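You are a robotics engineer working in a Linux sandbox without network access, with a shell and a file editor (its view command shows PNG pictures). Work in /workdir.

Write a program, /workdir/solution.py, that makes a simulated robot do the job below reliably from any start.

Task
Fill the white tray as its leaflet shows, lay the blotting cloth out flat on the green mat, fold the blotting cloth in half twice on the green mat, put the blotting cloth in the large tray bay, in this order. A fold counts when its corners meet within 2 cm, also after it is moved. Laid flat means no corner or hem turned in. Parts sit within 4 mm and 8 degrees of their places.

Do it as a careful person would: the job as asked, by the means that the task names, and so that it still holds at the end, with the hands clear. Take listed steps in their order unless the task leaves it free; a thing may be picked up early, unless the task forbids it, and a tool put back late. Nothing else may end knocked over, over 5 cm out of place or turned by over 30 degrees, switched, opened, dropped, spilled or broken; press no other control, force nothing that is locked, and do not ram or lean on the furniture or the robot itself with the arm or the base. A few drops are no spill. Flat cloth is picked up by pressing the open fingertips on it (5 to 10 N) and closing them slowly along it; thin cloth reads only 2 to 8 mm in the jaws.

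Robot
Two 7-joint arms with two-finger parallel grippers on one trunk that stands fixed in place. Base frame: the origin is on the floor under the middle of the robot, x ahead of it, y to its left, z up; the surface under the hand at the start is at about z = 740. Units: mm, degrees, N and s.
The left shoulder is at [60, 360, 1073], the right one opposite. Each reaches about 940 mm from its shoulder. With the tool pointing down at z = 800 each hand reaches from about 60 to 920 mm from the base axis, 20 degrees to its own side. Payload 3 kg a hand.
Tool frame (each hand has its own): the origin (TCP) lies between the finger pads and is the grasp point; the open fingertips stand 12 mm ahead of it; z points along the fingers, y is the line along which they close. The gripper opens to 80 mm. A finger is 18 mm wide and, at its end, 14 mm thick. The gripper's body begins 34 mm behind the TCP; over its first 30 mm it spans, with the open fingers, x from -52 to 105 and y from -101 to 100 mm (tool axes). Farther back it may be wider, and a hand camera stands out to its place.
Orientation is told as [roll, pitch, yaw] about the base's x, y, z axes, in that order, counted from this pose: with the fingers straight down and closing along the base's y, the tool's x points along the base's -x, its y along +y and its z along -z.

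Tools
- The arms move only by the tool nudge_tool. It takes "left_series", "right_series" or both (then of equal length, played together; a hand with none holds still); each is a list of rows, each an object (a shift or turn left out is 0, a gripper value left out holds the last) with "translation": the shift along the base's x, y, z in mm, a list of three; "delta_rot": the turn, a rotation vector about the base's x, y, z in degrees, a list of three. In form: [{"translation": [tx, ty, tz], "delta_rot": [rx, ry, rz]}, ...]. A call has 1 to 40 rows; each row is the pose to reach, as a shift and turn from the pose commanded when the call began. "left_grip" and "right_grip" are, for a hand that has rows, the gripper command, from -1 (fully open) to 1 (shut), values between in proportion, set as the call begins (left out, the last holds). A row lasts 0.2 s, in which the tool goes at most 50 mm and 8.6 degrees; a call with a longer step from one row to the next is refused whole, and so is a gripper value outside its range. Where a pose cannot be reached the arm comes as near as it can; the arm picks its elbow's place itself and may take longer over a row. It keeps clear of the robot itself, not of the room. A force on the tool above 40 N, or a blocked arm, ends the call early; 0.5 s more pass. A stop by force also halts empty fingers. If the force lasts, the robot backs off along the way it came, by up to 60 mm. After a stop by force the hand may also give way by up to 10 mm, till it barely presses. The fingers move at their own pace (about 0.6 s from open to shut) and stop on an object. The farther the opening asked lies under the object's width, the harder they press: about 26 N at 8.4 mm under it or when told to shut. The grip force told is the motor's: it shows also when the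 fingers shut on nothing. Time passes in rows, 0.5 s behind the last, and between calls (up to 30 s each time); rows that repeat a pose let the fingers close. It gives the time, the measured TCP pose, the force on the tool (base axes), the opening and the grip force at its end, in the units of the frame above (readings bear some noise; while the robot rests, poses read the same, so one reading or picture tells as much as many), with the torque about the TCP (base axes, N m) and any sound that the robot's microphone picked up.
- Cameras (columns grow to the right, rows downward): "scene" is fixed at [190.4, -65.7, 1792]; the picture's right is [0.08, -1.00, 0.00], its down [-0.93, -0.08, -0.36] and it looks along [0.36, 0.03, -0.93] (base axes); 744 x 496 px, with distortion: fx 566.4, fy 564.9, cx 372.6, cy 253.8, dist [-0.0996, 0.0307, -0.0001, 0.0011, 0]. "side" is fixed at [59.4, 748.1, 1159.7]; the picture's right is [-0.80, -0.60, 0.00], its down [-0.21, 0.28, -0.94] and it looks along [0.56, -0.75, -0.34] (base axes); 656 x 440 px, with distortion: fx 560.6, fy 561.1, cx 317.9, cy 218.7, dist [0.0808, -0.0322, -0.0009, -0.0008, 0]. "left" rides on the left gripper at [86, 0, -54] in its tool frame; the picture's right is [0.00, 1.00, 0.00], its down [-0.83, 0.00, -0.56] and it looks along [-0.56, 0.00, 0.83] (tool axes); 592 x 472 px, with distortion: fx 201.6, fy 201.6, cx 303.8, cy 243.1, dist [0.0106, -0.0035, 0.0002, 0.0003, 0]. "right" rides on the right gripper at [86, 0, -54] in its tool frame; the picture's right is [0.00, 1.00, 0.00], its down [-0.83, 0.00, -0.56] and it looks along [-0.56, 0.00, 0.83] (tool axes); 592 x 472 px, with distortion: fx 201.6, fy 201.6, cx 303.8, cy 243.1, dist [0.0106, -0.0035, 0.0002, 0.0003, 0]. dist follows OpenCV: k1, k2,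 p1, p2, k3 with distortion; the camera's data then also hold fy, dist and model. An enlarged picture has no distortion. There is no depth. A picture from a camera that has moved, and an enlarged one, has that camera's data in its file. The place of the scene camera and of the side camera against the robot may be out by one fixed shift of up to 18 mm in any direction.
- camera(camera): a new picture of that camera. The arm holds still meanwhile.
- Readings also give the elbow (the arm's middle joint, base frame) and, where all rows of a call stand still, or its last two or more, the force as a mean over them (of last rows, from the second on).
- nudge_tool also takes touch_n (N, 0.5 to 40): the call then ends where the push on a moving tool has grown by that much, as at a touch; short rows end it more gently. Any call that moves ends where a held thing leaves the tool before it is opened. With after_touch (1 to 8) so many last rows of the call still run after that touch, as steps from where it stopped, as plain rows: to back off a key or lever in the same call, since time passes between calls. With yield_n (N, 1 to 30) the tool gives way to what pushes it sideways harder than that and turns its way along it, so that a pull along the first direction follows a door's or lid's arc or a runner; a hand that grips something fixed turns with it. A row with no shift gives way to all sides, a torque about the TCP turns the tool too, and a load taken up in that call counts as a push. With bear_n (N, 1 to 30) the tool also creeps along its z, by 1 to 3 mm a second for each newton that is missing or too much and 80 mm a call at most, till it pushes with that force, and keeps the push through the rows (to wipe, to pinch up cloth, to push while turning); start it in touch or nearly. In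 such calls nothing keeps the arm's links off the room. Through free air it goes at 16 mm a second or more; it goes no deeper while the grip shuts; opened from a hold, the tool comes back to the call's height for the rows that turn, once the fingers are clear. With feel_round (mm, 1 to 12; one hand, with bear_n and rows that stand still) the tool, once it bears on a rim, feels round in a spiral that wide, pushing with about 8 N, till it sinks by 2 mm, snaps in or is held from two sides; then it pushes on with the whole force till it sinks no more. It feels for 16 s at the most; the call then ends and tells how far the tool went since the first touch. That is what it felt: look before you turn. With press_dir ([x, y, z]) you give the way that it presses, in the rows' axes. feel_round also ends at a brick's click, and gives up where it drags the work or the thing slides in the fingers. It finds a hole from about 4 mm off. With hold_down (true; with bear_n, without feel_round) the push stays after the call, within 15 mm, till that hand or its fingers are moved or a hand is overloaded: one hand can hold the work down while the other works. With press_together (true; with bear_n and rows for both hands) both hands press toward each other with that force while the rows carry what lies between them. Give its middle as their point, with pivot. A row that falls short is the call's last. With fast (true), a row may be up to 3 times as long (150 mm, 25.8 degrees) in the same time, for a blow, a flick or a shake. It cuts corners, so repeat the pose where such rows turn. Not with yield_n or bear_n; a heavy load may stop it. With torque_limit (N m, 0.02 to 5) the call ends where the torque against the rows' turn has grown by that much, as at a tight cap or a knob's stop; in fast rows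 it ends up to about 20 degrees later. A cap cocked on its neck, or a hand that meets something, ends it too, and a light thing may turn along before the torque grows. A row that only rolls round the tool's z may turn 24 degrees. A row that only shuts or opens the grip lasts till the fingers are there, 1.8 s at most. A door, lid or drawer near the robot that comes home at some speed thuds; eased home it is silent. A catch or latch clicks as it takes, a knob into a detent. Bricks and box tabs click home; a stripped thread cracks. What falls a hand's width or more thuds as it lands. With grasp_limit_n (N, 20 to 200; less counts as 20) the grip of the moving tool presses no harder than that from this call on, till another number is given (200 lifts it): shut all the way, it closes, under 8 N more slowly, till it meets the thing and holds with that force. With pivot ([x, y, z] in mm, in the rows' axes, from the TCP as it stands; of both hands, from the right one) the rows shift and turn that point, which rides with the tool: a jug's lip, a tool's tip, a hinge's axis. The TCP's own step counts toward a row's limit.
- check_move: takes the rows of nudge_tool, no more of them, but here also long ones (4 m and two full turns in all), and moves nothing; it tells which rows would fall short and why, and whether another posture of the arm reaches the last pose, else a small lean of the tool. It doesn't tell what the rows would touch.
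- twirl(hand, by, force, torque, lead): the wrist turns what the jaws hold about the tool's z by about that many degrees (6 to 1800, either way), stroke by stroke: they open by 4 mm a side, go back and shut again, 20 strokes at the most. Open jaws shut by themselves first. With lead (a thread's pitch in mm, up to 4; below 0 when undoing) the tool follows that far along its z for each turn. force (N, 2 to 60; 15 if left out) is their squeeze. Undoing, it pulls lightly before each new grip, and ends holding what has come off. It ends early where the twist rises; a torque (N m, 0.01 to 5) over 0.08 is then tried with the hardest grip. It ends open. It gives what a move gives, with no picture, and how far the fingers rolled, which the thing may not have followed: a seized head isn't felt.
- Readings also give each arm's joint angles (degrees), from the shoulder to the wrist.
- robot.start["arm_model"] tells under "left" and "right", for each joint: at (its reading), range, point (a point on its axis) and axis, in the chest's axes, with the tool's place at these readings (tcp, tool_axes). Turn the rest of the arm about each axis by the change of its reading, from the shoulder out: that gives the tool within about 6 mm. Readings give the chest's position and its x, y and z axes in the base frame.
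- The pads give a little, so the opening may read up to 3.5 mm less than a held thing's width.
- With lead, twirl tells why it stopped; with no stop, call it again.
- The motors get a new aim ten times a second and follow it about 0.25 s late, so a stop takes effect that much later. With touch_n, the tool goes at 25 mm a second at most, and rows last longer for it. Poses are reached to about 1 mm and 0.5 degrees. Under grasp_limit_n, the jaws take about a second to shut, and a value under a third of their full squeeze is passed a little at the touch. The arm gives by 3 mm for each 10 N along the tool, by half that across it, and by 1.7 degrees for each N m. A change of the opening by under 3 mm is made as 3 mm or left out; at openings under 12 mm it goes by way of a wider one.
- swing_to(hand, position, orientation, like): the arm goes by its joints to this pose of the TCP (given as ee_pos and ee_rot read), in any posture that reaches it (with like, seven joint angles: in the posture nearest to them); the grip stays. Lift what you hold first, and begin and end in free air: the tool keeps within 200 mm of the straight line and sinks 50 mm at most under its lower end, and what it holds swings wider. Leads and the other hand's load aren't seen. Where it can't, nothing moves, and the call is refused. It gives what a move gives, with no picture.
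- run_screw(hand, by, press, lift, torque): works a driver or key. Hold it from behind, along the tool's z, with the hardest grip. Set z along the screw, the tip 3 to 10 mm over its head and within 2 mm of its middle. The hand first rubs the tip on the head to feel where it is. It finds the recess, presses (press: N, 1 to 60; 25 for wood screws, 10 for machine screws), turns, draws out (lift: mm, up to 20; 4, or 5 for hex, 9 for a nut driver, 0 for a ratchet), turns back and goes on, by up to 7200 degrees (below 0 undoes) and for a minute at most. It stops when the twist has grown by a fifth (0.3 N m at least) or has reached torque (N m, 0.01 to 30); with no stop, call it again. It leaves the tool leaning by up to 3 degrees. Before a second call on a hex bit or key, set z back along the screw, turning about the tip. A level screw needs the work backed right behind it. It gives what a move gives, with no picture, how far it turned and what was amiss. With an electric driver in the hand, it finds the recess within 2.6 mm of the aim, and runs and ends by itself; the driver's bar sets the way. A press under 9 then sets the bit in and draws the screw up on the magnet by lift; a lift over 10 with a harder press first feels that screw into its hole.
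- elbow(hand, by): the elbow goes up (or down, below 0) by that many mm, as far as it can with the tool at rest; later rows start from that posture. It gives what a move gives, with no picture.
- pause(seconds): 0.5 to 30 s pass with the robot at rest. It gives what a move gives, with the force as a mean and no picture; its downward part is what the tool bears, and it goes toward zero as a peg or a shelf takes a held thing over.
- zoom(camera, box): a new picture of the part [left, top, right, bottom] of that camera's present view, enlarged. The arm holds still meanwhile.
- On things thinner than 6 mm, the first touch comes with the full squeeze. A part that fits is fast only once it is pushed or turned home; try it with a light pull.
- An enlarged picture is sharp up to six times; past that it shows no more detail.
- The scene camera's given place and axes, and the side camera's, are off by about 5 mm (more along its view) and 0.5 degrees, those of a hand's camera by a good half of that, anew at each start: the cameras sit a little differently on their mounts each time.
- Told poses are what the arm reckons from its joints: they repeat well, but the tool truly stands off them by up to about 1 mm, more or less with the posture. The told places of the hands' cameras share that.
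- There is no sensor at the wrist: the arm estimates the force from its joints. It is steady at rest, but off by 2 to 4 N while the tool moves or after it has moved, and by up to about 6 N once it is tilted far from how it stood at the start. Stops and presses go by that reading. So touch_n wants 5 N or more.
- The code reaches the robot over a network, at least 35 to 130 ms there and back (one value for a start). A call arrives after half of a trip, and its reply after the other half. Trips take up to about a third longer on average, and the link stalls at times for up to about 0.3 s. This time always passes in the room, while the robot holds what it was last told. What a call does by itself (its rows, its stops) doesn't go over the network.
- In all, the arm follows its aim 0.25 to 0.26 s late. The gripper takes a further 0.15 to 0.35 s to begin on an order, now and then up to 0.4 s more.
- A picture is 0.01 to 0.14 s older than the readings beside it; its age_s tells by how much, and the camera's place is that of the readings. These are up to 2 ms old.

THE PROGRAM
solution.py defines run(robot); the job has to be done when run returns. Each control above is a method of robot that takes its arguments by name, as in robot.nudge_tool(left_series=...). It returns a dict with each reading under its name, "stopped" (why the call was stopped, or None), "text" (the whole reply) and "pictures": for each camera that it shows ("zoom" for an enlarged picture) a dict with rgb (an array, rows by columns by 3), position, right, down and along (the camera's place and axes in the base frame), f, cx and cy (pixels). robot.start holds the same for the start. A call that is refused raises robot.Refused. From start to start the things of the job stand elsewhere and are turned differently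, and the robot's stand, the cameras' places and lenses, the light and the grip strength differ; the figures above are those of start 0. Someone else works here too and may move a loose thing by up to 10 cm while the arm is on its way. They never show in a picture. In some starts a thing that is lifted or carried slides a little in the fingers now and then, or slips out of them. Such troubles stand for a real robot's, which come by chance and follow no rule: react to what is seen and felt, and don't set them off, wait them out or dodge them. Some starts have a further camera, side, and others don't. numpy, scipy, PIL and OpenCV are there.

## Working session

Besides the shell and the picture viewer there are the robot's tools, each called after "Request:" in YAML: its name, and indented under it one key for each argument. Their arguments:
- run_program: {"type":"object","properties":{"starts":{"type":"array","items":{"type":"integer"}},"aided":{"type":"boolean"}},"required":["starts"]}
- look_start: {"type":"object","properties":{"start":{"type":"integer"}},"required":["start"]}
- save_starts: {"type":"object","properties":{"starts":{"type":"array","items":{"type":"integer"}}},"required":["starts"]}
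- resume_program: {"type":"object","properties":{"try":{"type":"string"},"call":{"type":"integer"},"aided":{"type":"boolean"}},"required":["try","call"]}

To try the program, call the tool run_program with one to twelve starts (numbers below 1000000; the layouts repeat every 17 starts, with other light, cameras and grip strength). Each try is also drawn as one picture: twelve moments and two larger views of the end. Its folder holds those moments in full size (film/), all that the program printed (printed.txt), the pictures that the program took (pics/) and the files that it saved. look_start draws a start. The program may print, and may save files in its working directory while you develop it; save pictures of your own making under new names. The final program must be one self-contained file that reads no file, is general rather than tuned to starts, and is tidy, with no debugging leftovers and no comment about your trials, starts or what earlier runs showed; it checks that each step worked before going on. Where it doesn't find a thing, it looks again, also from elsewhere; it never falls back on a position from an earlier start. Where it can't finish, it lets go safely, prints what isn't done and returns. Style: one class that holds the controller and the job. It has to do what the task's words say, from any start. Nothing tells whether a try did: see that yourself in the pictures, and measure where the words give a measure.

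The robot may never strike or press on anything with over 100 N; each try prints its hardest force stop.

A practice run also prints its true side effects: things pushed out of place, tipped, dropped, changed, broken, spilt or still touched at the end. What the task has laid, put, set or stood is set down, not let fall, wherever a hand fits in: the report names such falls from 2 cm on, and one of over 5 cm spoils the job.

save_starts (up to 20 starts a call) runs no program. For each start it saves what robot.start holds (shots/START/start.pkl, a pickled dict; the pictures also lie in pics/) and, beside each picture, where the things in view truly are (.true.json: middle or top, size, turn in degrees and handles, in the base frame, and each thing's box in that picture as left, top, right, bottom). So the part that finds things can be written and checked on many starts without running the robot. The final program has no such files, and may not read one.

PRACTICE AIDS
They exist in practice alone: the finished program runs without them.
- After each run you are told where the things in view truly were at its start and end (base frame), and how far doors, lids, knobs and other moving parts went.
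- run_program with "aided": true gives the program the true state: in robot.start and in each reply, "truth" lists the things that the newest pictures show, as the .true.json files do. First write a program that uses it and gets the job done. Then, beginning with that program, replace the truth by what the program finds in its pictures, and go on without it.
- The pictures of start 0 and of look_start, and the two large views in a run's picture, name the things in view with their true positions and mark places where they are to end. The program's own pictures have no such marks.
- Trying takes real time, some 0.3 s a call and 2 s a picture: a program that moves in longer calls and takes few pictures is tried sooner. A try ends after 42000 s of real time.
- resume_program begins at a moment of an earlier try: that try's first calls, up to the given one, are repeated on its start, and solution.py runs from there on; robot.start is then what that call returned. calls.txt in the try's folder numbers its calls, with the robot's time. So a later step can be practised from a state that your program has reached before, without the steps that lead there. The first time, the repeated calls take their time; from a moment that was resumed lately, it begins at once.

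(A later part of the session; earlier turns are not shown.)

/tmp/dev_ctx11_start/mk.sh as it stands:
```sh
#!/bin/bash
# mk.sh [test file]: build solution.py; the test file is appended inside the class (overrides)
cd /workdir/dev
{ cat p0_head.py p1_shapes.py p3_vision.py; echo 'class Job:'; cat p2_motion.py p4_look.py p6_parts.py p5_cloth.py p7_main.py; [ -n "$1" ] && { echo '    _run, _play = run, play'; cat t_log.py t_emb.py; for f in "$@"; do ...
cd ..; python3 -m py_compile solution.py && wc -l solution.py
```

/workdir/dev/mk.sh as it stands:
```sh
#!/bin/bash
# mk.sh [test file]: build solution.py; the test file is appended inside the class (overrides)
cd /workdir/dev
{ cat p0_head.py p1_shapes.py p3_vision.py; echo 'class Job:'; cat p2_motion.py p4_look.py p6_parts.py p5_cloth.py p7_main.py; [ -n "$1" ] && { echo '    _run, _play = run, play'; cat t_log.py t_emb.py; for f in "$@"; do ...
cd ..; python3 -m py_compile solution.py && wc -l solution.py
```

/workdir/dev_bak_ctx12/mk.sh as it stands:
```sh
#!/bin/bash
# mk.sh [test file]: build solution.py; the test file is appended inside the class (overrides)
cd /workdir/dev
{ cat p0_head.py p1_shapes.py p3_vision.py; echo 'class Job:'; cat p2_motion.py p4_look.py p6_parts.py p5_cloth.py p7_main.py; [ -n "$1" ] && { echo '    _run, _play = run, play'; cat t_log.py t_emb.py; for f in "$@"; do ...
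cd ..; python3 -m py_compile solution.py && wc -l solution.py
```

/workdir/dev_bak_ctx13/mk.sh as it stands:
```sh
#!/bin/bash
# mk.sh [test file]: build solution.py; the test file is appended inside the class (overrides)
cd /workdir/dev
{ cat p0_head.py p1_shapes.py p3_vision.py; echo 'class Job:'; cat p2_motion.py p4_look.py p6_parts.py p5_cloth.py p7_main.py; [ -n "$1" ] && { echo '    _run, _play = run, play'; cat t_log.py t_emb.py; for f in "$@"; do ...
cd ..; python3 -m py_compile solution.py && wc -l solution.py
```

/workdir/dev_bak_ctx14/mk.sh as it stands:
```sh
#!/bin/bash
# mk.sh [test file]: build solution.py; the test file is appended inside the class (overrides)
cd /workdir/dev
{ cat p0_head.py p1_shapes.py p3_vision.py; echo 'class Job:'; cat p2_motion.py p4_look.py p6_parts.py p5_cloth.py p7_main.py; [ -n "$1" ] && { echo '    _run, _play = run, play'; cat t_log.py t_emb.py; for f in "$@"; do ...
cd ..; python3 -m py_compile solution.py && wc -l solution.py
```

Request:
run_program:
  starts: [0,1,2,3,4,5,7,9,12,13,14,15]
  aided: true

```text
start 0: the program ran to its end; ended at 508 s after 254 calls; force stops 0; side effects: none; picture: runs/079_start0/film.png
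truly, at the start (base frame, mm): build-up tray middle [523.0, 42.0, 752.0], turned 110.0 degrees; welled mixing plate middle [729.0, 245.0, 747.0], turned 1.0 degrees; rinsing cup middle [709.0, 353.0, 765.0], turned -118.0 degrees; build-up brush middle [740.0, 14.0, 763.0], turned -89.0 degrees; blotting cloth middle [522.0, 296.0, 742.0], its own corners [[376.0, 333.0, 741.0], [398.0, 206.0, 741.0], [655.0, 198.0, 741.0], [606.0, 227.0, 752.0]], 59% lying open; green mat top [555.0, -255.0, 740.0], turned -90.0 degrees; large tray bay top [472.0, 24.0, 744.0], turned 110.0 degrees; premolar section middle [800.0, -103.0, 762.0], turned -90.0 degrees; premolar die middle [800.0, -144.0, 760.0], turned -90.0 degrees; wooden brush rest middle [739.0, 27.0, 752.0], turned -89.0 degrees; incisor section middle [801.0, -186.0, 763.0], turned -90.0 degrees; molar die middle [800.0, -228.0, 760.0], turned -90.0 degrees; double molar section middle [845.0, -102.0, 762.0], turned -90.0 degrees; canine die middle [845.0, -144.0, 760.0], turned -90.0 degrees; single molar section middle [845.0, -186.0, 762.0], turned -90.0 degrees
truly, at the end (base frame, mm): build-up tray middle [552.0, 20.0, 752.0], turned 112.0 degrees; welled mixing plate middle [729.0, 245.0, 747.0], turned 1.0 degrees; rinsing cup middle [709.0, 353.0, 765.0], turned -118.0 degrees; build-up brush middle [747.0, 16.0, 763.0], turned -83.0 degrees; blotting cloth middle [522.0, 7.0, 751.0], its own corners [[495.0, -93.0, 745.0], [425.0, 113.0, 742.0], [482.0, -94.0, 752.0], [486.0, -104.0, 747.0]], 35% lying open; green mat top [555.0, -255.0, 740.0], turned -90.0 degrees; large tray bay top [502.0, 0.0, 744.0], turned 112.0 degrees
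S 1 0.98 1.006 [99,93,90,88] z 746.0
S 1 1.0 1.019 [92,90,92,90] z 746.0
S 2 [-1,1,1] [0,-4,1] [281,135,276,137]
S 3 GAP 26 [[-1,2,1],[14,-16,6],[22,-9,7]] [146,130,137,141] 756.0
S 4 GAP 15 [[-12,3,3],[-3,-9,5],[-7,5,8]] [147,131,141,141] 764.0
S again GAP 225 [[70,-206,3],[61,-217,5],[57,-207,10]] [225,135,145,169] 773.0

start 1: the program ran to its end; ended at 433 s after 219 calls; force stops 0; side effects: none; picture: runs/079_start1/film.png
truly, at the start (base frame, mm): build-up tray middle [572.0, -49.0, 752.0], turned -157.0 degrees; welled mixing plate middle [748.0, 207.0, 747.0], turned -87.0 degrees; rinsing cup middle [746.0, 304.0, 765.0], turned 85.0 degrees; build-up brush middle [816.0, 158.0, 744.0], turned 83.0 degrees; blotting cloth middle [567.0, 256.0, 742.0], its own corners [[418.0, 282.0, 741.0], [450.0, 156.0, 741.0], [707.0, 168.0, 741.0], [656.0, 193.0, 752.0]], 60% lying open; green mat top [605.0, -305.0, 740.0], turned -90.0 degrees; large tray bay top [593.0, -99.0, 744.0], turned -157.0 degrees; premolar section middle [850.0, -153.0, 762.0], turned -90.0 degrees; premolar die middle [850.0, -194.0, 760.0], turned -90.0 degrees; incisor section middle [851.0, -236.0, 763.0], turned -90.0 degrees; molar die middle [850.0, -278.0, 760.0], turned -90.0 degrees; double molar section middle [895.0, -152.0, 762.0], turned -90.0 degrees; canine die middle [895.0, -194.0, 760.0], turned -90.0 degrees; single molar section middle [895.0, -236.0, 762.0], turned -90.0 degrees; wooden brush rest middle [781.0, 74.0, 752.0], turned -101.0 degrees; die rack middle [895.0, -215.0, 753.0], turned -90.0 degrees
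truly, at the end (base frame, mm): build-up tray middle [596.0, -46.0, 752.0], turned -172.0 degrees; welled mixing plate middle [748.0, 207.0, 747.0], turned -87.0 degrees; rinsing cup middle [746.0, 304.0, 765.0], turned 85.0 degrees; build-up brush middle [816.0, 158.0, 744.0], turned 83.0 degrees; blotting cloth middle [614.0, -85.0, 755.0], its own corners [[570.0, -179.0, 749.0], [701.0, -66.0, 755.0], [532.0, -168.0, 745.0], [543.0, -162.0, 745.0]], 27% lying open; green mat top [605.0, -305.0, 740.0], turned -90.0 degrees; large tray bay top [603.0, -99.0, 744.0], turned -172.0 degrees
S 1 0.98 0.998 [109,92,95,87] z 750.0
S 3 GAP 4 [[-2,4,0],[-1,3,2],[1,3,3]] [133,137,137,140] 757.0
S 4 GAP 23 [[-6,-22,2],[-5,-13,6],[-1,-10,19]] [137,136,136,142] 764.0
S again GAP 198 [[-131,-113,-6],[-158,-96,-10],[-169,-102,-10]] [163,139,117,104] 791.0

start 2: the program ran to its end; ended at 448 s after 229 calls; force stops 0; side effects: none; picture: runs/079_start2/film.png
truly, at the start (base frame, mm): build-up tray middle [582.0, -47.0, 752.0], turned 15.0 degrees; welled mixing plate middle [757.0, 234.0, 747.0], turned -91.0 degrees; rinsing cup middle [817.0, 324.0, 765.0], turned -179.0 degrees; build-up brush middle [823.0, 192.0, 744.0], turned -97.0 degrees; blotting cloth middle [572.0, 246.0, 742.0], its own corners [[426.0, 283.0, 741.0], [448.0, 156.0, 741.0], [705.0, 148.0, 741.0], [656.0, 177.0, 752.0]], 59% lying open; green mat top [605.0, -305.0, 740.0], turned -90.0 degrees; large tray bay top [568.0, 5.0, 744.0], turned 15.0 degrees; incisor section middle [851.0, -236.0, 763.0], turned -90.0 degrees; premolar die middle [850.0, -194.0, 760.0], turned -90.0 degrees; molar die middle [850.0, -278.0, 760.0], turned -90.0 degrees; premolar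 section middle [850.0, -153.0, 762.0], turned -90.0 degrees; single molar section middle [895.0, -236.0, 762.0], turned -90.0 degrees; canine die middle [895.0, -194.0, 760.0], turned -90.0 degrees; canine section middle [895.0, -278.0, 763.0], turned -90.0 degrees; double molar section middle [895.0, -152.0, 762.0], turned -90.0 degrees; die rack middle [895.0, -215.0, 753.0], turned -90.0 degrees
truly, at the end (base frame, mm): build-up tray middle [584.0, -31.0, 752.0], turned 1.0 degrees; welled mixing plate middle [757.0, 234.0, 747.0], turned -91.0 degrees; rinsing cup middle [817.0, 324.0, 765.0], turned -179.0 degrees; build-up brush middle [823.0, 192.0, 744.0], turned -97.0 degrees; blotting cloth middle [584.0, 29.0, 747.0], its own corners [[514.0, -40.0, 745.0], [516.0, -31.0, 745.0], [516.0, -26.0, 749.0], [515.0, -33.0, 746.0]], 27% lying open; green mat top [605.0, -305.0, 740.0], turned -90.0 degrees; large tray bay top [583.0, 23.0, 744.0], turned 1.0 degrees
S 1 1.0 1.014 [103,92,90,85] z 749.0
S 3 GAP 14 [[-3,8,0],[-1,6,2],[-1,13,4]] [140,134,139,141] 756.0
S 4 GAP 16 [[-3,-2,0],[-1,4,1],[1,12,6]] [142,138,138,140] 764.0
S again GAP 15 [[-2,-9,0],[-1,-2,1],[0,5,4]] [145,138,137,140] 764.0

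start 3: the program ran to its end; ended at 379 s after 191 calls; force stops 0; side effects: bu tray is still touched; picture: runs/079_start3/film.png
truly, at the start (base frame, mm): build-up tray middle [418.0, -139.0, 752.0], turned 174.0 degrees; welled mixing plate middle [666.0, 179.0, 747.0], turned 90.0 degrees; rinsing cup middle [685.0, 291.0, 765.0], turned 95.0 degrees; build-up brush middle [669.0, 133.0, 759.0], turned 117.0 degrees; blotting cloth middle [404.0, 193.0, 743.0], its own corners [[260.0, 232.0, 741.0], [279.0, 105.0, 741.0], [535.0, 93.0, 741.0], [487.0, 123.0, 752.0]], 59% lying open; green mat top [455.0, -355.0, 740.0], turned -90.0 degrees; large tray bay top [413.0, -193.0, 744.0], turned 174.0 degrees; wooden brush rest middle [645.0, -23.0, 752.0], turned -90.0 degrees; premolar section middle [700.0, -203.0, 762.0], turned -90.0 degrees; premolar die middle [700.0, -244.0, 760.0], turned -90.0 degrees; incisor section middle [701.0, -286.0, 763.0], turned -90.0 degrees; molar die middle [700.0, -328.0, 760.0], turned -90.0 degrees; double molar section middle [745.0, -202.0, 762.0], turned -90.0 degrees; canine die middle [745.0, -244.0, 760.0], turned -90.0 degrees; single molar section middle [745.0, -286.0, 762.0], turned -90.0 degrees; build-up tray leaflet middle [865.0, 75.0, 873.0], turned -96.0 degrees
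truly, at the end (base frame, mm): build-up tray middle [442.0, -118.0, 752.0], turned -176.0 degrees; welled mixing plate middle [666.0, 179.0, 747.0], turned 90.0 degrees; rinsing cup middle [685.0, 291.0, 765.0], turned 95.0 degrees; build-up brush middle [669.0, 133.0, 759.0], turned 117.0 degrees; blotting cloth middle [432.0, -160.0, 747.0], its own corners [[363.0, -228.0, 747.0], [367.0, -226.0, 744.0], [363.0, -219.0, 752.0], [362.0, -226.0, 748.0]], 26% lying open; green mat top [455.0, -355.0, 740.0], turned -90.0 degrees; large tray bay top [445.0, -171.0, 744.0], turned -176.0 degrees; wooden brush rest middle [645.0, -23.0, 752.0], turned -90.0 degrees; premolar section middle [700.0, -203.0, 762.0], turned -90.0 degrees; premolar die middle [700.0, -244.0, 760.0], turned -90.0 degrees; incisor section middle [701.0, -286.0, 763.0], turned -90.0 degrees; molar die middle [700.0, -328.0, 760.0], turned -90.0 degrees; double molar section middle [745.0, -202.0, 762.0], turned -90.0 degrees; canine die middle [745.0, -244.0, 760.0], turned -90.0 degrees; die rack middle [745.0, -265.0, 753.0], turned -90.0 degrees; single molar section middle [745.0, -286.0, 762.0], turned -90.0 degrees
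S 1 0.98 0.999 [98,92,87,101] z 745.0
S 3 GAP 18 [[1,1,1],[4,-10,0],[14,-11,1]] [133,135,137,140] 757.0
S 4 GAP 7 [[-4,-2,2],[-4,-1,3],[-2,3,6]] [139,134,138,139] 760.0
the cloth was not caught

start 4: the program ran to its end; ended at 487 s after 239 calls; force stops 0; side effects: none; picture: runs/079_start4/film.png
truly, at the start (base frame, mm): build-up tray middle [592.0, 47.0, 752.0], turned -88.0 degrees; welled mixing plate middle [740.0, 251.0, 747.0], turned -92.0 degrees; rinsing cup middle [810.0, 332.0, 765.0], turned -3.0 degrees; build-up brush middle [838.0, 33.0, 763.0], turned -80.0 degrees; blotting cloth middle [566.0, 302.0, 742.0], its own corners [[417.0, 328.0, 741.0], [449.0, 201.0, 741.0], [706.0, 215.0, 741.0], [655.0, 240.0, 752.0]], 59% lying open; green mat top [605.0, -255.0, 740.0], turned -90.0 degrees; large tray bay top [646.0, 49.0, 744.0], turned -88.0 degrees; incisor section middle [851.0, -186.0, 763.0], turned -90.0 degrees; molar die middle [850.0, -228.0, 760.0], turned -90.0 degrees; premolar die middle [850.0, -144.0, 760.0], turned -90.0 degrees; premolar section middle [850.0, -103.0, 762.0], turned -90.0 degrees; single molar section middle [895.0, -186.0, 762.0], turned -90.0 degrees; canine section middle [895.0, -228.0, 763.0], turned -90.0 degrees; canine die middle [895.0, -144.0, 760.0], turned -90.0 degrees; die rack middle [895.0, -165.0, 753.0], turned -90.0 degrees; double molar section middle [895.0, -102.0, 762.0], turned -90.0 degrees
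truly, at the end (base frame, mm): build-up tray middle [592.0, 47.0, 752.0], turned -88.0 degrees; welled mixing plate middle [740.0, 251.0, 747.0], turned -92.0 degrees; rinsing cup middle [810.0, 332.0, 765.0], turned -3.0 degrees; build-up brush middle [838.0, 33.0, 763.0], turned -80.0 degrees; blotting cloth middle [635.0, 59.0, 749.0], its own corners [[560.0, -4.0, 750.0], [579.0, 0.0, 745.0], [560.0, 10.0, 749.0], [559.0, 6.0, 748.0]], 26% lying open; green mat top [605.0, -255.0, 740.0], turned -90.0 degrees; large tray bay top [646.0, 49.0, 744.0], turned -88.0 degrees
S 1 0.98 1.006 [107,92,90,92] z 750.0
S 1 1.0 1.025 [95,85,90,92] z 747.0
S 2 [-4,-5,0] [-1,-5,2] [284,140,278,135]
S 3 GAP 12 [[-4,-5,1],[-1,0,2],[5,1,6]] [142,138,139,143] 756.0
S 4 GAP 13 [[-9,-8,4],[-10,3,5],[-6,3,7]] [143,130,139,143] 759.0
S again GAP 22 [[-19,-4,5],[-20,6,3],[-19,10,4]] [141,128,141,141] 759.0

start 5: the program ran to its end; ended at 398 s after 205 calls; force stops 0; side effects: none; picture: runs/079_start5/film.png
truly, at the start (base frame, mm): build-up tray middle [523.0, -11.0, 752.0], turned 85.0 degrees; welled mixing plate middle [746.0, 240.0, 747.0], turned -90.0 degrees; rinsing cup middle [715.0, 365.0, 765.0], turned -61.0 degrees; build-up brush middle [758.0, 158.0, 753.0], turned -81.0 degrees; blotting cloth middle [522.0, 296.0, 742.0], its own corners [[376.0, 333.0, 741.0], [398.0, 206.0, 741.0], [655.0, 198.0, 741.0], [606.0, 227.0, 752.0]], 59% lying open; green mat top [555.0, -255.0, 740.0], turned -90.0 degrees; large tray bay top [470.0, -6.0, 744.0], turned 85.0 degrees; premolar section middle [800.0, -103.0, 762.0], turned -90.0 degrees; premolar die middle [800.0, -144.0, 760.0], turned -90.0 degrees; build-up tray leaflet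 middle [894.0, 176.0, 873.0], turned -88.0 degrees; wooden brush rest middle [745.0, 77.0, 752.0], turned -90.0 degrees; incisor section middle [801.0, -186.0, 763.0], turned -90.0 degrees; molar die middle [800.0, -228.0, 760.0], turned -90.0 degrees; double molar section middle [845.0, -102.0, 762.0], turned -90.0 degrees; canine die middle [845.0, -144.0, 760.0], turned -90.0 degrees; single molar section middle [845.0, -186.0, 762.0], turned -90.0 degrees
truly, at the end (base frame, mm): build-up tray middle [523.0, -11.0, 752.0], turned 85.0 degrees; welled mixing plate middle [746.0, 240.0, 747.0], turned -90.0 degrees; rinsing cup middle [715.0, 365.0, 765.0], turned -61.0 degrees; build-up brush middle [758.0, 158.0, 753.0], turned -81.0 degrees; blotting cloth middle [470.0, -5.0, 747.0], its own corners [[390.0, -59.0, 747.0], [394.0, -58.0, 745.0], [391.0, -52.0, 751.0], [390.0, -56.0, 747.0]], 27% lying open; green mat top [555.0, -255.0, 740.0], turned -90.0 degrees; large tray bay top [470.0, -6.0, 744.0], turned 85.0 degrees
S 1 1.0 1.015 [101,93,90,88] z 746.0
S 3 GAP 4 [[0,3,1],[0,0,1],[2,0,3]] [135,134,138,140] 755.0
S 4 GAP 8 [[-3,-2,3],[-3,2,3],[0,4,7]] [140,133,139,138] 762.0
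S again GAP 9 [[-4,-1,2],[-4,2,2],[-3,6,6]] [139,133,137,138] 760.0

start 7: the program ran to its end; ended at 443 s after 223 calls; force stops 0; side effects: none; picture: runs/079_start7/film.png
truly, at the start (base frame, mm): build-up tray middle [591.0, -134.0, 752.0], turned -156.0 degrees; welled mixing plate middle [820.0, 153.0, 747.0], turned 34.0 degrees; rinsing cup middle [709.0, 309.0, 765.0], turned 28.0 degrees; build-up brush middle [838.0, -40.0, 763.0], turned -116.0 degrees; blotting cloth middle [555.0, 192.0, 743.0], its own corners [[409.0, 230.0, 741.0], [431.0, 101.0, 741.0], [688.0, 95.0, 741.0], [638.0, 123.0, 753.0]], 59% lying open; green mat top [605.0, -355.0, 740.0], turned -90.0 degrees; large tray bay top [614.0, -183.0, 744.0], turned -156.0 degrees; premolar die middle [850.0, -244.0, 760.0], turned -90.0 degrees; premolar section middle [850.0, -203.0, 762.0], turned -90.0 degrees; incisor section middle [851.0, -286.0, 763.0], turned -90.0 degrees; molar die middle [850.0, -328.0, 760.0], turned -90.0 degrees; canine die middle [895.0, -244.0, 760.0], turned -90.0 degrees; double molar section middle [895.0, -202.0, 762.0], turned -90.0 degrees; single molar section middle [895.0, -286.0, 762.0], turned -90.0 degrees; die rack middle [895.0, -265.0, 753.0], turned -90.0 degrees; canine section middle [895.0, -328.0, 763.0], turned -90.0 degrees
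truly, at the end (base frame, mm): build-up tray middle [591.0, -91.0, 752.0], turned -175.0 degrees; welled mixing plate middle [820.0, 153.0, 747.0], turned 34.0 degrees; rinsing cup middle [709.0, 309.0, 765.0], turned 28.0 degrees; build-up brush middle [838.0, -40.0, 763.0], turned -116.0 degrees; blotting cloth middle [602.0, -145.0, 747.0], its own corners [[530.0, -219.0, 749.0], [529.0, -201.0, 745.0], [536.0, -203.0, 752.0], [531.0, -206.0, 747.0]], 27% lying open; green mat top [605.0, -355.0, 740.0], turned -90.0 degrees; large tray bay top [596.0, -145.0, 744.0], turned -175.0 degrees
S 1 0.98 1.021 [101,95,92,92] z 747.0
S 3 GAP 12 [[0,2,1],[0,3,3],[11,1,4]] [139,137,136,139] 760.0
S 4 GAP 13 [[1,-12,6],[1,-3,6],[7,0,6]] [148,134,135,137] 762.0
S again GAP 18 [[1,-18,4],[2,-5,2],[7,-2,7]] [150,134,134,137] 761.0

start 9: the program ran to its end; ended at 432 s after 222 calls; force stops 0; side effects: none; picture: runs/079_start9/film.png
truly, at the start (base frame, mm): build-up tray middle [577.0, -73.0, 752.0], turned -14.0 degrees; welled mixing plate middle [812.0, 237.0, 747.0], turned -107.0 degrees; rinsing cup middle [778.0, 344.0, 765.0], turned -141.0 degrees; build-up brush middle [847.0, 148.0, 744.0], turned 91.0 degrees; blotting cloth middle [562.0, 254.0, 742.0], its own corners [[421.0, 309.0, 741.0], [428.0, 179.0, 741.0], [682.0, 142.0, 741.0], [638.0, 176.0, 752.0]], 59% lying open; green mat top [605.0, -305.0, 740.0], turned -90.0 degrees; large tray bay top [591.0, -20.0, 744.0], turned -14.0 degrees; premolar section middle [850.0, -153.0, 762.0], turned -90.0 degrees; premolar die middle [850.0, -194.0, 760.0], turned -90.0 degrees; incisor section middle [851.0, -236.0, 763.0], turned -90.0 degrees; molar die middle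 [850.0, -278.0, 760.0], turned -90.0 degrees; wooden brush rest middle [795.0, 27.0, 752.0], turned -90.0 degrees; double molar section middle [895.0, -152.0, 762.0], turned -90.0 degrees; canine die middle [895.0, -194.0, 760.0], turned -90.0 degrees; single molar section middle [895.0, -236.0, 762.0], turned -90.0 degrees; die rack middle [895.0, -215.0, 753.0], turned -90.0 degrees
truly, at the end (base frame, mm): build-up tray middle [577.0, -33.0, 752.0], turned 0.0 degrees; welled mixing plate middle [812.0, 237.0, 747.0], turned -107.0 degrees; rinsing cup middle [778.0, 344.0, 765.0], turned -141.0 degrees; build-up brush middle [847.0, 148.0, 744.0], turned 91.0 degrees; blotting cloth middle [567.0, 34.0, 747.0], its own corners [[490.0, -30.0, 748.0], [495.0, -10.0, 744.0], [492.0, -14.0, 751.0], [491.0, -21.0, 747.0]], 27% lying open; green mat top [605.0, -305.0, 740.0], turned -90.0 degrees; large tray bay top [577.0, 21.0, 744.0], turned 0.0 degrees
S 1 0.99 1.013 [99,92,90,87] z 746.0
S 3 GAP 6 [[-1,5,0],[2,3,2],[2,5,3]] [137,135,137,139] 757.0
S 4 GAP 9 [[-4,-3,3],[0,0,4],[3,3,5]] [140,139,135,139] 762.0
S again GAP 21 [[-5,-20,4],[-4,-11,3],[-3,-4,7]] [144,135,138,139] 762.0

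start 12: the program ran to its end; ended at 426 s after 217 calls; force stops 0; side effects: none; picture: runs/079_start12/film.png
truly, at the start (base frame, mm): build-up tray middle [508.0, 62.0, 752.0], turned 163.0 degrees; welled mixing plate middle [711.0, 270.0, 747.0], turned 176.0 degrees; rinsing cup middle [763.0, 403.0, 765.0], turned -57.0 degrees; build-up brush middle [771.0, 117.0, 763.0], turned -108.0 degrees; blotting cloth middle [500.0, 361.0, 743.0], its own corners [[359.0, 408.0, 741.0], [371.0, 277.0, 741.0], [625.0, 253.0, 741.0], [578.0, 286.0, 752.0]], 60% lying open; green mat top [555.0, -205.0, 740.0], turned -90.0 degrees; large tray bay top [492.0, 10.0, 744.0], turned 163.0 degrees; incisor section middle [801.0, -136.0, 763.0], turned -90.0 degrees; premolar die middle [800.0, -94.0, 760.0], turned -90.0 degrees; molar die middle [800.0, -178.0, 760.0], turned -90.0 degrees; premolar section middle [800.0, -53.0, 762.0], turned -90.0 degrees; single molar section middle [845.0, -136.0, 762.0], turned -90.0 degrees; canine die middle [845.0, -94.0, 760.0], turned -90.0 degrees; canine section middle [845.0, -178.0, 763.0], turned -90.0 degrees; double molar section middle [845.0, -52.0, 762.0], turned -90.0 degrees; die rack middle [845.0, -115.0, 753.0], turned -90.0 degrees
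truly, at the end (base frame, mm): build-up tray middle [509.0, 80.0, 752.0], turned 173.0 degrees; welled mixing plate middle [711.0, 270.0, 747.0], turned 176.0 degrees; rinsing cup middle [763.0, 403.0, 765.0], turned -57.0 degrees; build-up brush middle [771.0, 117.0, 763.0], turned -108.0 degrees; blotting cloth middle [507.0, 31.0, 747.0], its own corners [[424.0, -27.0, 748.0], [427.0, -18.0, 745.0], [427.0, -12.0, 750.0], [426.0, -18.0, 746.0]], 27% lying open; green mat top [555.0, -205.0, 740.0], turned -90.0 degrees; large tray bay top [502.0, 27.0, 744.0], turned 173.0 degrees
S 1 0.98 1.017 [99,93,88,92] z 746.0
S 3 GAP 7 [[2,4,1],[2,4,1],[5,3,3]] [139,139,139,141] 754.0
S 4 GAP 9 [[-1,-4,3],[-1,3,3],[4,3,5]] [139,134,138,140] 759.0
S again GAP 15 [[-3,-9,3],[-1,0,1],[0,6,5]] [146,133,138,136] 762.0

start 13: the program ran to its end; ended at 507 s after 269 calls; force stops 5, the hardest at 70 N; side effects: none; picture: runs/079_start13/film.png
truly, at the start (base frame, mm): build-up tray middle [472.0, 48.0, 752.0], turned 28.0 degrees; welled mixing plate middle [705.0, 303.0, 747.0], turned -78.0 degrees; rinsing cup middle [669.0, 415.0, 765.0], turned -75.0 degrees; build-up brush middle [733.0, 176.0, 744.0], turned 84.0 degrees; blotting cloth middle [481.0, 355.0, 742.0], its own corners [[337.0, 399.0, 741.0], [354.0, 270.0, 741.0], [610.0, 251.0, 741.0], [562.0, 282.0, 752.0]], 60% lying open; green mat top [505.0, -205.0, 740.0], turned -90.0 degrees; large tray bay top [447.0, 95.0, 744.0], turned 28.0 degrees; wooden brush rest middle [695.0, 127.0, 752.0], turned -90.0 degrees; build-up tray leaflet middle [870.0, 233.0, 873.0], turned -91.0 degrees
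truly, at the end (base frame, mm): build-up tray middle [472.0, 83.0, 752.0], turned 8.0 degrees; welled mixing plate middle [705.0, 303.0, 747.0], turned -78.0 degrees; rinsing cup middle [669.0, 415.0, 765.0], turned -75.0 degrees; build-up brush middle [733.0, 176.0, 744.0], turned 84.0 degrees; blotting cloth middle [469.0, 140.0, 747.0], its own corners [[406.0, 61.0, 754.0], [404.0, 75.0, 745.0], [404.0, 83.0, 753.0], [404.0, 75.0, 752.0]], 27% lying open; green mat top [505.0, -205.0, 740.0], turned -90.0 degrees; large tray bay top [464.0, 137.0, 744.0], turned 8.0 degrees; ball nut middle [585.0, -577.0, 752.0], turned -90.0 degrees
S 1 0.98 0.999 [98,90,90,90] z 747.0
STOP ['press', 'pinch'] t at 67 N (t STOP ['lay_out', 'spread_cloth'] t at 57 N (t STOP ['<genexpr>', 'slide'] t at 70 N (t STOP ['<genexpr>', 'slide'] t at 58 N (t S 1 0.99 1.007 [93,88,103,90] z 751.0
STOP ['grip', 'shut_on_cloth'] t at 48 N (t S 2 [2,-6,3] [-1,-4,0] [281,134,279,134]
S 3 GAP 16 [[1,-5,1],[6,-6,3],[14,-1,7]] [139,139,138,139] 755.0
S 4 GAP 13 [[0,-5,5],[2,0,7],[4,7,9]] [143,138,139,139] 759.0
S again GAP 22 [[2,-14,9],[0,0,7],[0,8,8]] [151,134,138,139] 760.0

start 14: the program ran to its end; ended at 391 s after 201 calls; force stops 0; side effects: none; picture: runs/079_start14/film.png
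truly, at the start (base frame, mm): build-up tray middle [515.0, -18.0, 752.0], turned -90.0 degrees; welled mixing plate middle [719.0, 164.0, 747.0], turned -109.0 degrees; rinsing cup middle [754.0, 265.0, 765.0], turned 149.0 degrees; build-up brush middle [743.0, -4.0, 763.0], turned -84.0 degrees; blotting cloth middle [537.0, 209.0, 743.0], its own corners [[391.0, 241.0, 741.0], [417.0, 114.0, 741.0], [672.0, 116.0, 741.0], [624.0, 144.0, 752.0]], 60% lying open; green mat top [555.0, -355.0, 740.0], turned -90.0 degrees; large tray bay top [569.0, -18.0, 744.0], turned -90.0 degrees; premolar die middle [800.0, -244.0, 760.0], turned -90.0 degrees; incisor section middle [801.0, -286.0, 763.0], turned -90.0 degrees; premolar section middle [800.0, -203.0, 762.0], turned -90.0 degrees; molar die middle [800.0, -328.0, 760.0], turned -90.0 degrees; single molar section middle [845.0, -286.0, 762.0], turned -90.0 degrees; canine die middle [845.0, -244.0, 760.0], turned -90.0 degrees; double molar section middle [845.0, -202.0, 762.0], turned -90.0 degrees; canine section middle [845.0, -328.0, 763.0], turned -90.0 degrees; die rack middle [845.0, -265.0, 753.0], turned -90.0 degrees
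truly, at the end (base frame, mm): build-up tray middle [515.0, -18.0, 752.0], turned -90.0 degrees; welled mixing plate middle [719.0, 164.0, 747.0], turned -109.0 degrees; rinsing cup middle [754.0, 265.0, 765.0], turned 149.0 degrees; build-up brush middle [743.0, -4.0, 763.0], turned -84.0 degrees; blotting cloth middle [570.0, -15.0, 747.0], its own corners [[494.0, -82.0, 748.0], [496.0, -75.0, 745.0], [498.0, -62.0, 752.0], [496.0, -69.0, 746.0]], 27% lying open; green mat top [555.0, -355.0, 740.0], turned -90.0 degrees; large tray bay top [569.0, -18.0, 744.0], turned -90.0 degrees
S 1 0.99 1.009 [98,92,92,92] z 746.0
S 3 GAP 7 [[-1,4,0],[-2,5,2],[0,6,3]] [137,134,138,142] 755.0
S 4 GAP 17 [[-1,-5,2],[1,4,2],[1,11,7]] [144,138,137,139] 759.0
S again GAP 21 [[-2,-7,3],[0,6,1],[2,13,7]] [146,137,137,138] 759.0

start 15: the program ran to its end; ended at 265 s after 108 calls; force stops 0; side effects: none; picture: runs/079_start15/film.png
truly, at the start (base frame, mm): build-up tray middle [574.0, -115.0, 752.0], turned 2.0 degrees; welled mixing plate middle [762.0, 104.0, 753.0], turned 171.0 degrees; rinsing cup middle [727.0, 219.0, 765.0], turned -79.0 degrees; build-up brush middle [784.0, 53.0, 745.0], turned 76.0 degrees; blotting cloth middle [504.0, 161.0, 743.0], its own corners [[359.0, 203.0, 741.0], [377.0, 74.0, 741.0], [633.0, 59.0, 741.0], [585.0, 90.0, 753.0]], 60% lying open; green mat top [555.0, -405.0, 740.0], turned -90.0 degrees; large tray bay top [572.0, -61.0, 744.0], turned 2.0 degrees; premolar die middle [800.0, -294.0, 760.0], turned -90.0 degrees; incisor section middle [801.0, -336.0, 763.0], turned -90.0 degrees; premolar section middle [800.0, -252.0, 762.0], turned -90.0 degrees; molar die middle [800.0, -378.0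, 760.0], turned -90.0 degrees; single molar section middle [845.0, -336.0, 762.0], turned -90.0 degrees; canine die middle [845.0, -294.0, 760.0], turned -90.0 degrees; double molar section middle [845.0, -252.0, 762.0], turned -90.0 degrees; canine section middle [845.0, -378.0, 763.0], turned -90.0 degrees; wooden brush rest middle [739.0, -85.0, 752.0], turned -95.0 degrees
truly, at the end (base frame, mm): build-up tray middle [574.0, -115.0, 752.0], turned 2.0 degrees; welled mixing plate middle [762.0, 104.0, 753.0], turned 171.0 degrees; rinsing cup middle [727.0, 219.0, 765.0], turned -79.0 degrees; build-up brush middle [784.0, 53.0, 745.0], turned 76.0 degrees; blotting cloth middle [499.0, -438.0, 742.0], its own corners [[443.0, -592.0, 741.0], [418.0, -564.0, 749.0], [451.0, -285.0, 741.0], [434.0, -312.0, 741.0]], 54% lying open; green mat top [555.0, -405.0, 740.0], turned -90.0 degrees; large tray bay top [572.0, -61.0, 744.0], turned 2.0 degrees
S 1 0.99 1.013 [99,93,92,88] z 745.0
S 0 0.93 0.962 [90,87,96,87] z 757.0
S 0 [25,-28,-8] [-17,-27,0] [306,122,277,114]
```

```bash
cd /workdir; bash dev/mk.sh
for s in 0 1 2 3 4 5 7 9 12 13 14; do echo $s; head -6 runs/079_start$s/sub.txt; done; cat /tmp/a8.out | cut -c1-330
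```

```text
1608 solution.py
0
rel 21 [[28,2,3],[32,-6,15],[29,11,15],[26,2,24]] 54.9 64.2 0.0
ast 34 [[30,-2,2],[26,-16,27],[25,-1,29],[18,-9,33]] 7.4 44.1 8.4
off 21 [[31,-7,1],[34,-22,3],[37,-4,12],[26,-11,17]] 53.9 80.2 -0.7
ast 18 [[31,-8,1],[37,-20,4],[39,-3,2],[25,-10,9]] 6.9 23.6 9.7
off 18 [[31,-23,1],[33,-33,6],[40,-22,4],[26,-31,8]] 54.1 66.5 -1.7
end 15 [[31,-22,1],[33,-35,4],[40,-21,6],[29,-31,9]] 55.5 63.5 -1.6
1
rel 29 [[9,-3,1],[27,1,1],[23,-3,11],[22,0,27]] 55.0 63.8 -0.1
ast 22 [[12,-7,3],[28,-1,3],[21,-4,15],[19,-1,23]] 7.4 44.0 6.9
off 22 [[11,-15,1],[29,-3,2],[23,-9,6],[18,-10,16]] 54.1 80.0 -0.1
ast 23 [[10,-16,0],[29,-4,3],[23,-9,3],[17,-10,10]] 7.1 24.0 8.1
off 23 [[10,-35,1],[30,-25,3],[23,-29,6],[19,-32,14]] 53.8 66.0 0.4
end 23 [[7,-37,1],[28,-27,3],[20,-32,7],[15,-31,20]] 56.2 64.5 0.8
2
rel 13 [[19,-1,3],[23,-2,4],[17,-6,7],[14,-8,12]] 55.0 64.5 0.9
ast 14 [[23,-6,1],[26,-8,2],[20,-11,4],[16,-11,11]] 7.4 44.4 6.7
off 16 [[23,-9,1],[26,-9,1],[21,-13,2],[12,-15,7]] 53.9 79.9 -1.6
ast 15 [[23,-10,1],[26,-11,2],[21,-13,3],[12,-15,5]] 7.3 24.2 8.4
off 16 [[23,-19,1],[26,-19,1],[21,-22,2],[12,-25,6]] 54.0 66.4 -1.3
end 16 [[21,-20,1],[25,-21,1],[19,-24,2],[12,-28,7]] 56.5 64.5 -1.1
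3
rel 19 [[16,-4,1],[25,-2,10],[24,1,9],[22,1,18]] 56.6 64.2 -2.1
ast 19 [[21,1,1],[24,0,14],[23,1,15],[19,0,20]] 7.0 44.5 6.1
off 8 [[23,-4,1],[27,-4,2],[27,-4,3],[21,-6,7]] 55.7 80.0 -0.1
ast 8 [[23,-4,1],[27,-4,4],[27,-4,4],[20,-5,8]] 7.2 23.6 4.0
off 9 [[24,-17,1],[28,-18,4],[28,-20,4],[22,-21,9]] 55.9 66.3 -2.3
end 7 [[23,-18,1],[27,-19,3],[27,-20,4],[22,-21,7]] 58.3 64.2 0.1
4
rel 29 [[17,-8,1],[25,-2,11],[17,-9,14],[12,-13,29]] 55.0 63.6 -0.5
ast 23 [[19,-9,1],[27,-7,12],[19,-13,12],[12,-15,22]] 7.1 43.7 5.4
off 16 [[18,-9,1],[27,-10,5],[20,-16,9],[14,-15,13]] 54.4 80.0 -0.4
ast 14 [[17,-10,1],[27,-10,4],[18,-17,8],[14,-15,7]] 7.1 24.6 6.7
off 14 [[17,-10,1],[27,-12,5],[20,-18,7],[15,-17,9]] 54.6 66.3 0.2
end 13 [[15,-12,1],[27,-13,5],[20,-21,6],[17,-18,8]] 56.5 64.4 -0.3
5
rel 24 [[25,-5,1],[30,-7,12],[27,-10,15],[24,-10,24]] 55.5 64.4 -2.5
ast 26 [[28,-7,1],[29,-5,17],[25,-13,19],[22,-12,26]] 7.0 44.2 5.3
off 13 [[29,-5,1],[33,-5,3],[31,-9,4],[26,-12,11]] 54.8 79.9 -1.9
ast 14 [[29,-5,1],[32,-4,4],[30,-9,4],[24,-11,12]] 6.9 24.4 4.7
off 12 [[29,-4,1],[32,-4,4],[30,-8,5],[24,-8,11]] 55.1 66.0 -2.3
end 8 [[27,-4,1],[31,-4,4],[28,-7,4],[25,-7,8]] 57.4 64.0 -2.7
7
rel 18 [[21,-5,3],[29,0,18],[23,-6,18],[19,-2,21]] 56.1 64.4 0.4
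ast 21 [[23,-8,1],[26,-1,21],[18,-9,19],[17,-5,20]] 7.3 44.3 4.3
off 15 [[24,-11,1],[32,-1,9],[26,-6,8],[18,-4,9]] 55.3 79.9 -0.3
ast 14 [[24,-11,1],[30,-1,9],[25,-7,7],[17,-4,6]] 7.4 24.1 7.2
off 14 [[23,-10,1],[31,-2,8],[26,-8,7],[17,-4,8]] 55.2 65.5 -1.8
end 13 [[22,-11,1],[30,-3,7],[23,-8,7],[17,-6,7]] 56.6 64.4 -0.7
9
rel 17 [[22,-8,1],[32,-7,12],[25,-4,13],[23,-3,17]] 55.7 63.8 -0.7
ast 13 [[27,-5,1],[32,-4,11],[25,-3,11],[23,-5,13]] 7.1 43.6 6.1
off 12 [[28,-3,1],[33,-3,4],[28,-3,5],[22,-2,6]] 54.0 80.0 0.2
ast 12 [[28,-3,1],[33,-3,5],[28,-2,5],[21,-3,7]] 7.0 23.6 5.2
off 11 [[28,-3,1],[32,-4,5],[28,-3,6],[21,-3,6]] 54.3 66.0 -0.3
end 9 [[27,-3,1],[32,-3,4],[27,-3,5],[23,-3,6]] 56.4 64.2 -0.4
12
rel 17 [[25,-6,1],[30,-5,12],[25,-7,15],[24,-3,18]] 55.0 63.7 -1.0
ast 15 [[27,-7,1],[30,-5,11],[25,-8,12],[23,-5,15]] 7.0 43.6 8.1
off 10 [[29,-6,1],[32,-3,3],[27,-8,4],[23,-5,6]] 54.5 79.9 -2.1
ast 9 [[28,-5,1],[32,-2,3],[27,-7,3],[23,-5,6]] 6.9 24.1 7.1
off 10 [[28,-5,1],[32,-2,4],[27,-8,4],[22,-4,6]] 54.5 65.9 -2.8
end 9 [[26,-6,1],[30,-3,4],[25,-9,4],[21,-6,6]] 56.6 64.4 -0.1
13
rel 22 [[21,-2,1],[20,-6,19],[18,2,17],[13,-4,22]] 55.1 64.0 0.8
ast 23 [[21,-4,1],[16,-9,20],[15,-3,19],[11,-7,21]] 7.6 44.0 9.0
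off 15 [[22,-5,1],[24,-5,6],[19,-3,10],[12,-7,12]] 53.9 79.6 -0.9
ast 16 [[20,-5,0],[23,-2,1],[18,-4,7],[10,-6,8]] 7.6 23.8 10.9
off 15 [[20,-5,1],[24,-3,8],[18,-4,10],[10,-6,11]] 54.0 66.2 0.6
end 13 [[19,-5,1],[23,-2,6],[18,-3,8],[11,-6,10]] 56.1 64.4 -0.6
14
rel 24 [[26,2,1],[33,6,9],[24,0,11],[23,-2,24]] 55.7 63.8 0.5
ast 19 [[28,1,1],[33,6,7],[23,0,8],[21,-5,18]] 7.1 43.8 5.0
off 20 [[29,0,1],[33,3,2],[25,-3,3],[19,-7,12]] 54.9 80.0 0.6
ast 20 [[28,-1,1],[33,2,3],[25,-3,3],[17,-7,12]] 7.2 24.1 5.2
off 19 [[28,-1,1],[33,2,4],[25,-3,4],[18,-9,10]] 54.7 65.5 -0.7
end 17 [[27,-1,1],[31,2,3],[23,-3,3],[19,-8,8]] 57.2 64.1 -0.1
/073_start17 [((566, 116), 0.25), ((578, 128), 0.25), ((590, 118), 0.25), ((643, -11), 0.47), ((371, -92), 0.3), ((410, -103), 0.23), ((358, -305), 0.34), ((709, 353), 0.9)]
/073_start18 [((717, 165), 0.56), ((398, 101), 0.2), ((508, 11), 0.28), ((483, -15), 0.25), ((408, -95), 0.38), ((397, -215), 0.19), ((396, -391), 0.3), ((746, 304), 1.0)]
/073_start19 [((721, 185), 0.5), ((396, 100), 0.16), ((659, -92), 0.24), ((472, -138), 0.17), ((659, -121), 0.25), ((398, -222), 0.23), ((400, -429), 0.29), ((815, 324), 0.88)]
/073_start20 [((614, 116), 0.29), ((308, -147), 0.29), ((321, -159), 0.24), ((369, -76), 0.25), ((319, -193), 0.28), ((310, -206), 0.24), ((317, -537), 0.17), ((686, 292), 0.76)]
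/073_start21 [((705, 210), 0.56), ((396, 149), 0.3), ((529, 0), 0.15), ((462, 89), 0.17), ((528, -27), 0.23), ((517, -37), 0.24), ((398, -355), 0.17), ((808, 332), 0.89)]
/073_start22 [((589, 44), 0.25), ((601, 57), 0.23), ((613, 46), 0.25), ((666, -86), 0.25), ((369, -90), 0.23), ((677, -100), 0.21), ((351, -306), 0.29), ((713, 366), 1.0)]
/073_start24 [((500, -76), 0.25), ((401, 6), 0.17), ((413, -29), 0.19), ((500, -103), 0.25), ((616, -19), 0.24), ((512, -114), 0.36), ((398, -411), 0.33), ((710, 309), 0.8)]
/073_start25 [((691, 178), 0.53), ((403, 119), 0.23), ((369, 53), 0.31), ((440, -31), 0.25), ((463, -34), 0.28), ((451, -44), 0.2), ((354, -310), 0.19), ((765, 335), 0.9)]
/073_start26 [((438, -106), 0.16), ((400, 38), 0.21), ((459, -104), 0.3), ((437, -139), 0.14), ((616, -173), 0.25), ((604, -182), 0.16), ((458, -195), 0.42)]
/073_start27 [((594, 4), 0.24), ((605, 16), 0.25), ((617, 6), 0.25), ((641, -135), 0.44), ((617, -23), 0.21), ((652, -155), 0.44), ((352, -372), 0.35), ((703, 218), 0.99)]
/073_start28 [((688, -61), 0.24), ((699, -45), 0.26), ((411, 33), 0.38), ((687, -92), 0.24), ((649, -77), 0.25), ((396, -183), 0.14), ((397, -375), 0.19), ((820, 360), 0.81)]
/073_start29 [((477, 153), 0.25), ((488, 165), 0.25), ((500, 155), 0.21), ((476, 128), 0.24), ((628, 126), 0.31), ((355, -105), 0.15), ((357, -271), 0.12), ((764, 403), 0.9)]
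s/077_start0 [((564, 118), 0.24), ((576, 131), 0.25), ((589, 120), 0.25), ((564, 94), 0.21), ((369, -85), 0.19), ((353, -137), 0.33), ((352, -297), 0.35), ((708, 353), 0.99)]
s/077_start1 [((716, 159), 0.56), ((496, 16), 0.16), ((508, 5), 0.23), ((484, -21), 0.25), ((411, -134), 0.29), ((397, -209), 0.15), ((397, -392), 0.28), ((746, 303), 1.0)]
/077_start11 [((716, 234), 0.45), ((399, 104), 0.23), ((650, -51), 0.23), ((688, -93), 0.26), ((650, -78), 0.25), ((396, -200), 0.19), ((397, -402), 0.15), ((821, 360), 0.85)]
/077_start12 [((474, 150), 0.25), ((485, 162), 0.25), ((496, 152), 0.23), ((592, -41), 0.26), ((372, -47), 0.45), ((354, -106), 0.42), ((695, -385), 0.21), ((762, 404), 0.96)]
/077_start13 [((539, 17), 0.23), ((552, 29), 0.23), ((564, 19), 0.25), ((625, -37), 0.31), ((564, -9), 0.25), ((300, -108), 0.38), ((301, -266), 0.34), ((668, 415), 0.94)]
/077_start14 [((684, 126), 0.55), ((691, -143), 0.3), ((365, -30), 0.33), ((432, -97), 0.25), ((366, -157), 0.24), ((443, -108), 0.21), ((411, -534), 0.16), ((753, 265), 0.97)]
/077_start15 [((502, -236), 0.29), ((624, -169), 0.23), ((635, -180), 0.25), ((675, -238), 0.25), ((635, -209), 0.25), ((355, -225), 0.24), ((415, -583), 0.19), ((726, 219), 0.94)]
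s/077_start2 [((704, -109), 0.26), ((647, -85), 0.21), ((658, -95), 0.25), ((705, -140), 0.29), ((414, -134), 0.28), ((717, -154), 0.21), ((398, -389), 0.3), ((818, 325), 0.8)]
s/077_start3 [((614, 118), 0.4), ((379, -37), 0.17), ((319, -156), 0.34), ((368, -74), 0.25), ((318, -192), 0.33), ((307, -204), 0.28), ((594, -535), 0.17), ((686, 291), 0.71)]
s/077_start5 [((593, 37), 0.24), ((604, 50), 0.19), ((615, 39), 0.25), ((668, -95), 0.41), ((617, 10), 0.19), ((413, -141), 0.24), ((355, -326), 0.3), ((716, 365), 0.97)]
s/077_start7 [((499, -77), 0.25), ((398, 54), 0.14), ((523, -75), 0.21), ((500, -103), 0.25), ((522, -105), 0.21), ((511, -114), 0.28), ((399, -425), 0.33), ((708, 311), 0.93)]
s/077_start9 [((668, -107), 0.26), ((450, -92), 0.21), ((472, -105), 0.39), ((594, -169), 0.2), ((618, -170), 0.25), ((459, -153), 0.3), ((458, -194), 0.45), ((778, 345), 0.86)]
Traceback (most recent call last):
  File "/tmp/a8.py", line 9, in <module>
    views=[n for n,c in allp if c in S.HANDS and n>3][:7]+[n for n,c in allp if c in S.HANDS and zs[5]<n<zs[6]][:4]
                                                                                                         ~~^^^
IndexError: list index out of range
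```

```bash
cd /workdir; cat > /tmp/a9.py <<'E'
import sys; sys.path.insert(0,'/workdir/dev')
import glob,cv2,numpy as np,json
ims=[]
for s in (0,3,7,13,2,5):
    d=f'/workdir/runs/079_start{s}'
    fs=sorted(glob.glob(d+'/pics/*.png'))
    k=[i for i,f in enumerate(fs) if f.endswith('zoom.png')]
    # the zoom that precedes the put-away's first hand picture
    cand=[]
    for i in k:
        im=cv2.imread(fs[i]); b,g,r=[im[...,j].astype(float) for j in range(3)]
        m=(((g-r)>15)&(b>0.8*g)&(g>70)).astype(np.uint8); cs=cv2.findContours(m,0,1)[0]
        if not cs: continue
        c=max(cs,key=cv2.contourArea); x,y,w,h=cv2.boundingRect(c)
        if 90<w<220 and 90<h<220 and i>12 and fs[i+1].endswith('right.png'): cand.append((i,x+w//2,y+h//2)); break
    i,cx,cy=cand[0]; im=cv2.imread(fs[i]); kk=1.7; M=np.array([[kk,0,150-kk*cx],[0,kk,150-kk*cy]])
    o=cv2.warpAffine(im,M,(300,300),flags=cv2.INTER_CUBIC); o=np.clip(o*(190./np.percentile(o,90)),0,255).astype(np.uint8)
    h=cv2.imread(fs[i+1])[150:450,150:450]; h=np.clip(h*(190./np.percentile(h,90)),0,255).astype(np.uint8)
    cv2.putText(o,str(s),(3,14),0,.5,(0,0,255),1); ims.append(np.vstack([o,h]))
cv2.imwrite('/tmp/m.png',np.hstack(ims))
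E
python3 /tmp/a9.py
```

```text
Traceback (most recent call last):
  File "/tmp/a9.py", line 16, in <module>
    i,cx,cy=cand[0]; im=cv2.imread(fs[i]); kk=1.7; M=np.array([[kk,0,150-kk*cx],[0,kk,150-kk*cy]])
            ~~~~^^^
IndexError: list index out of range
```

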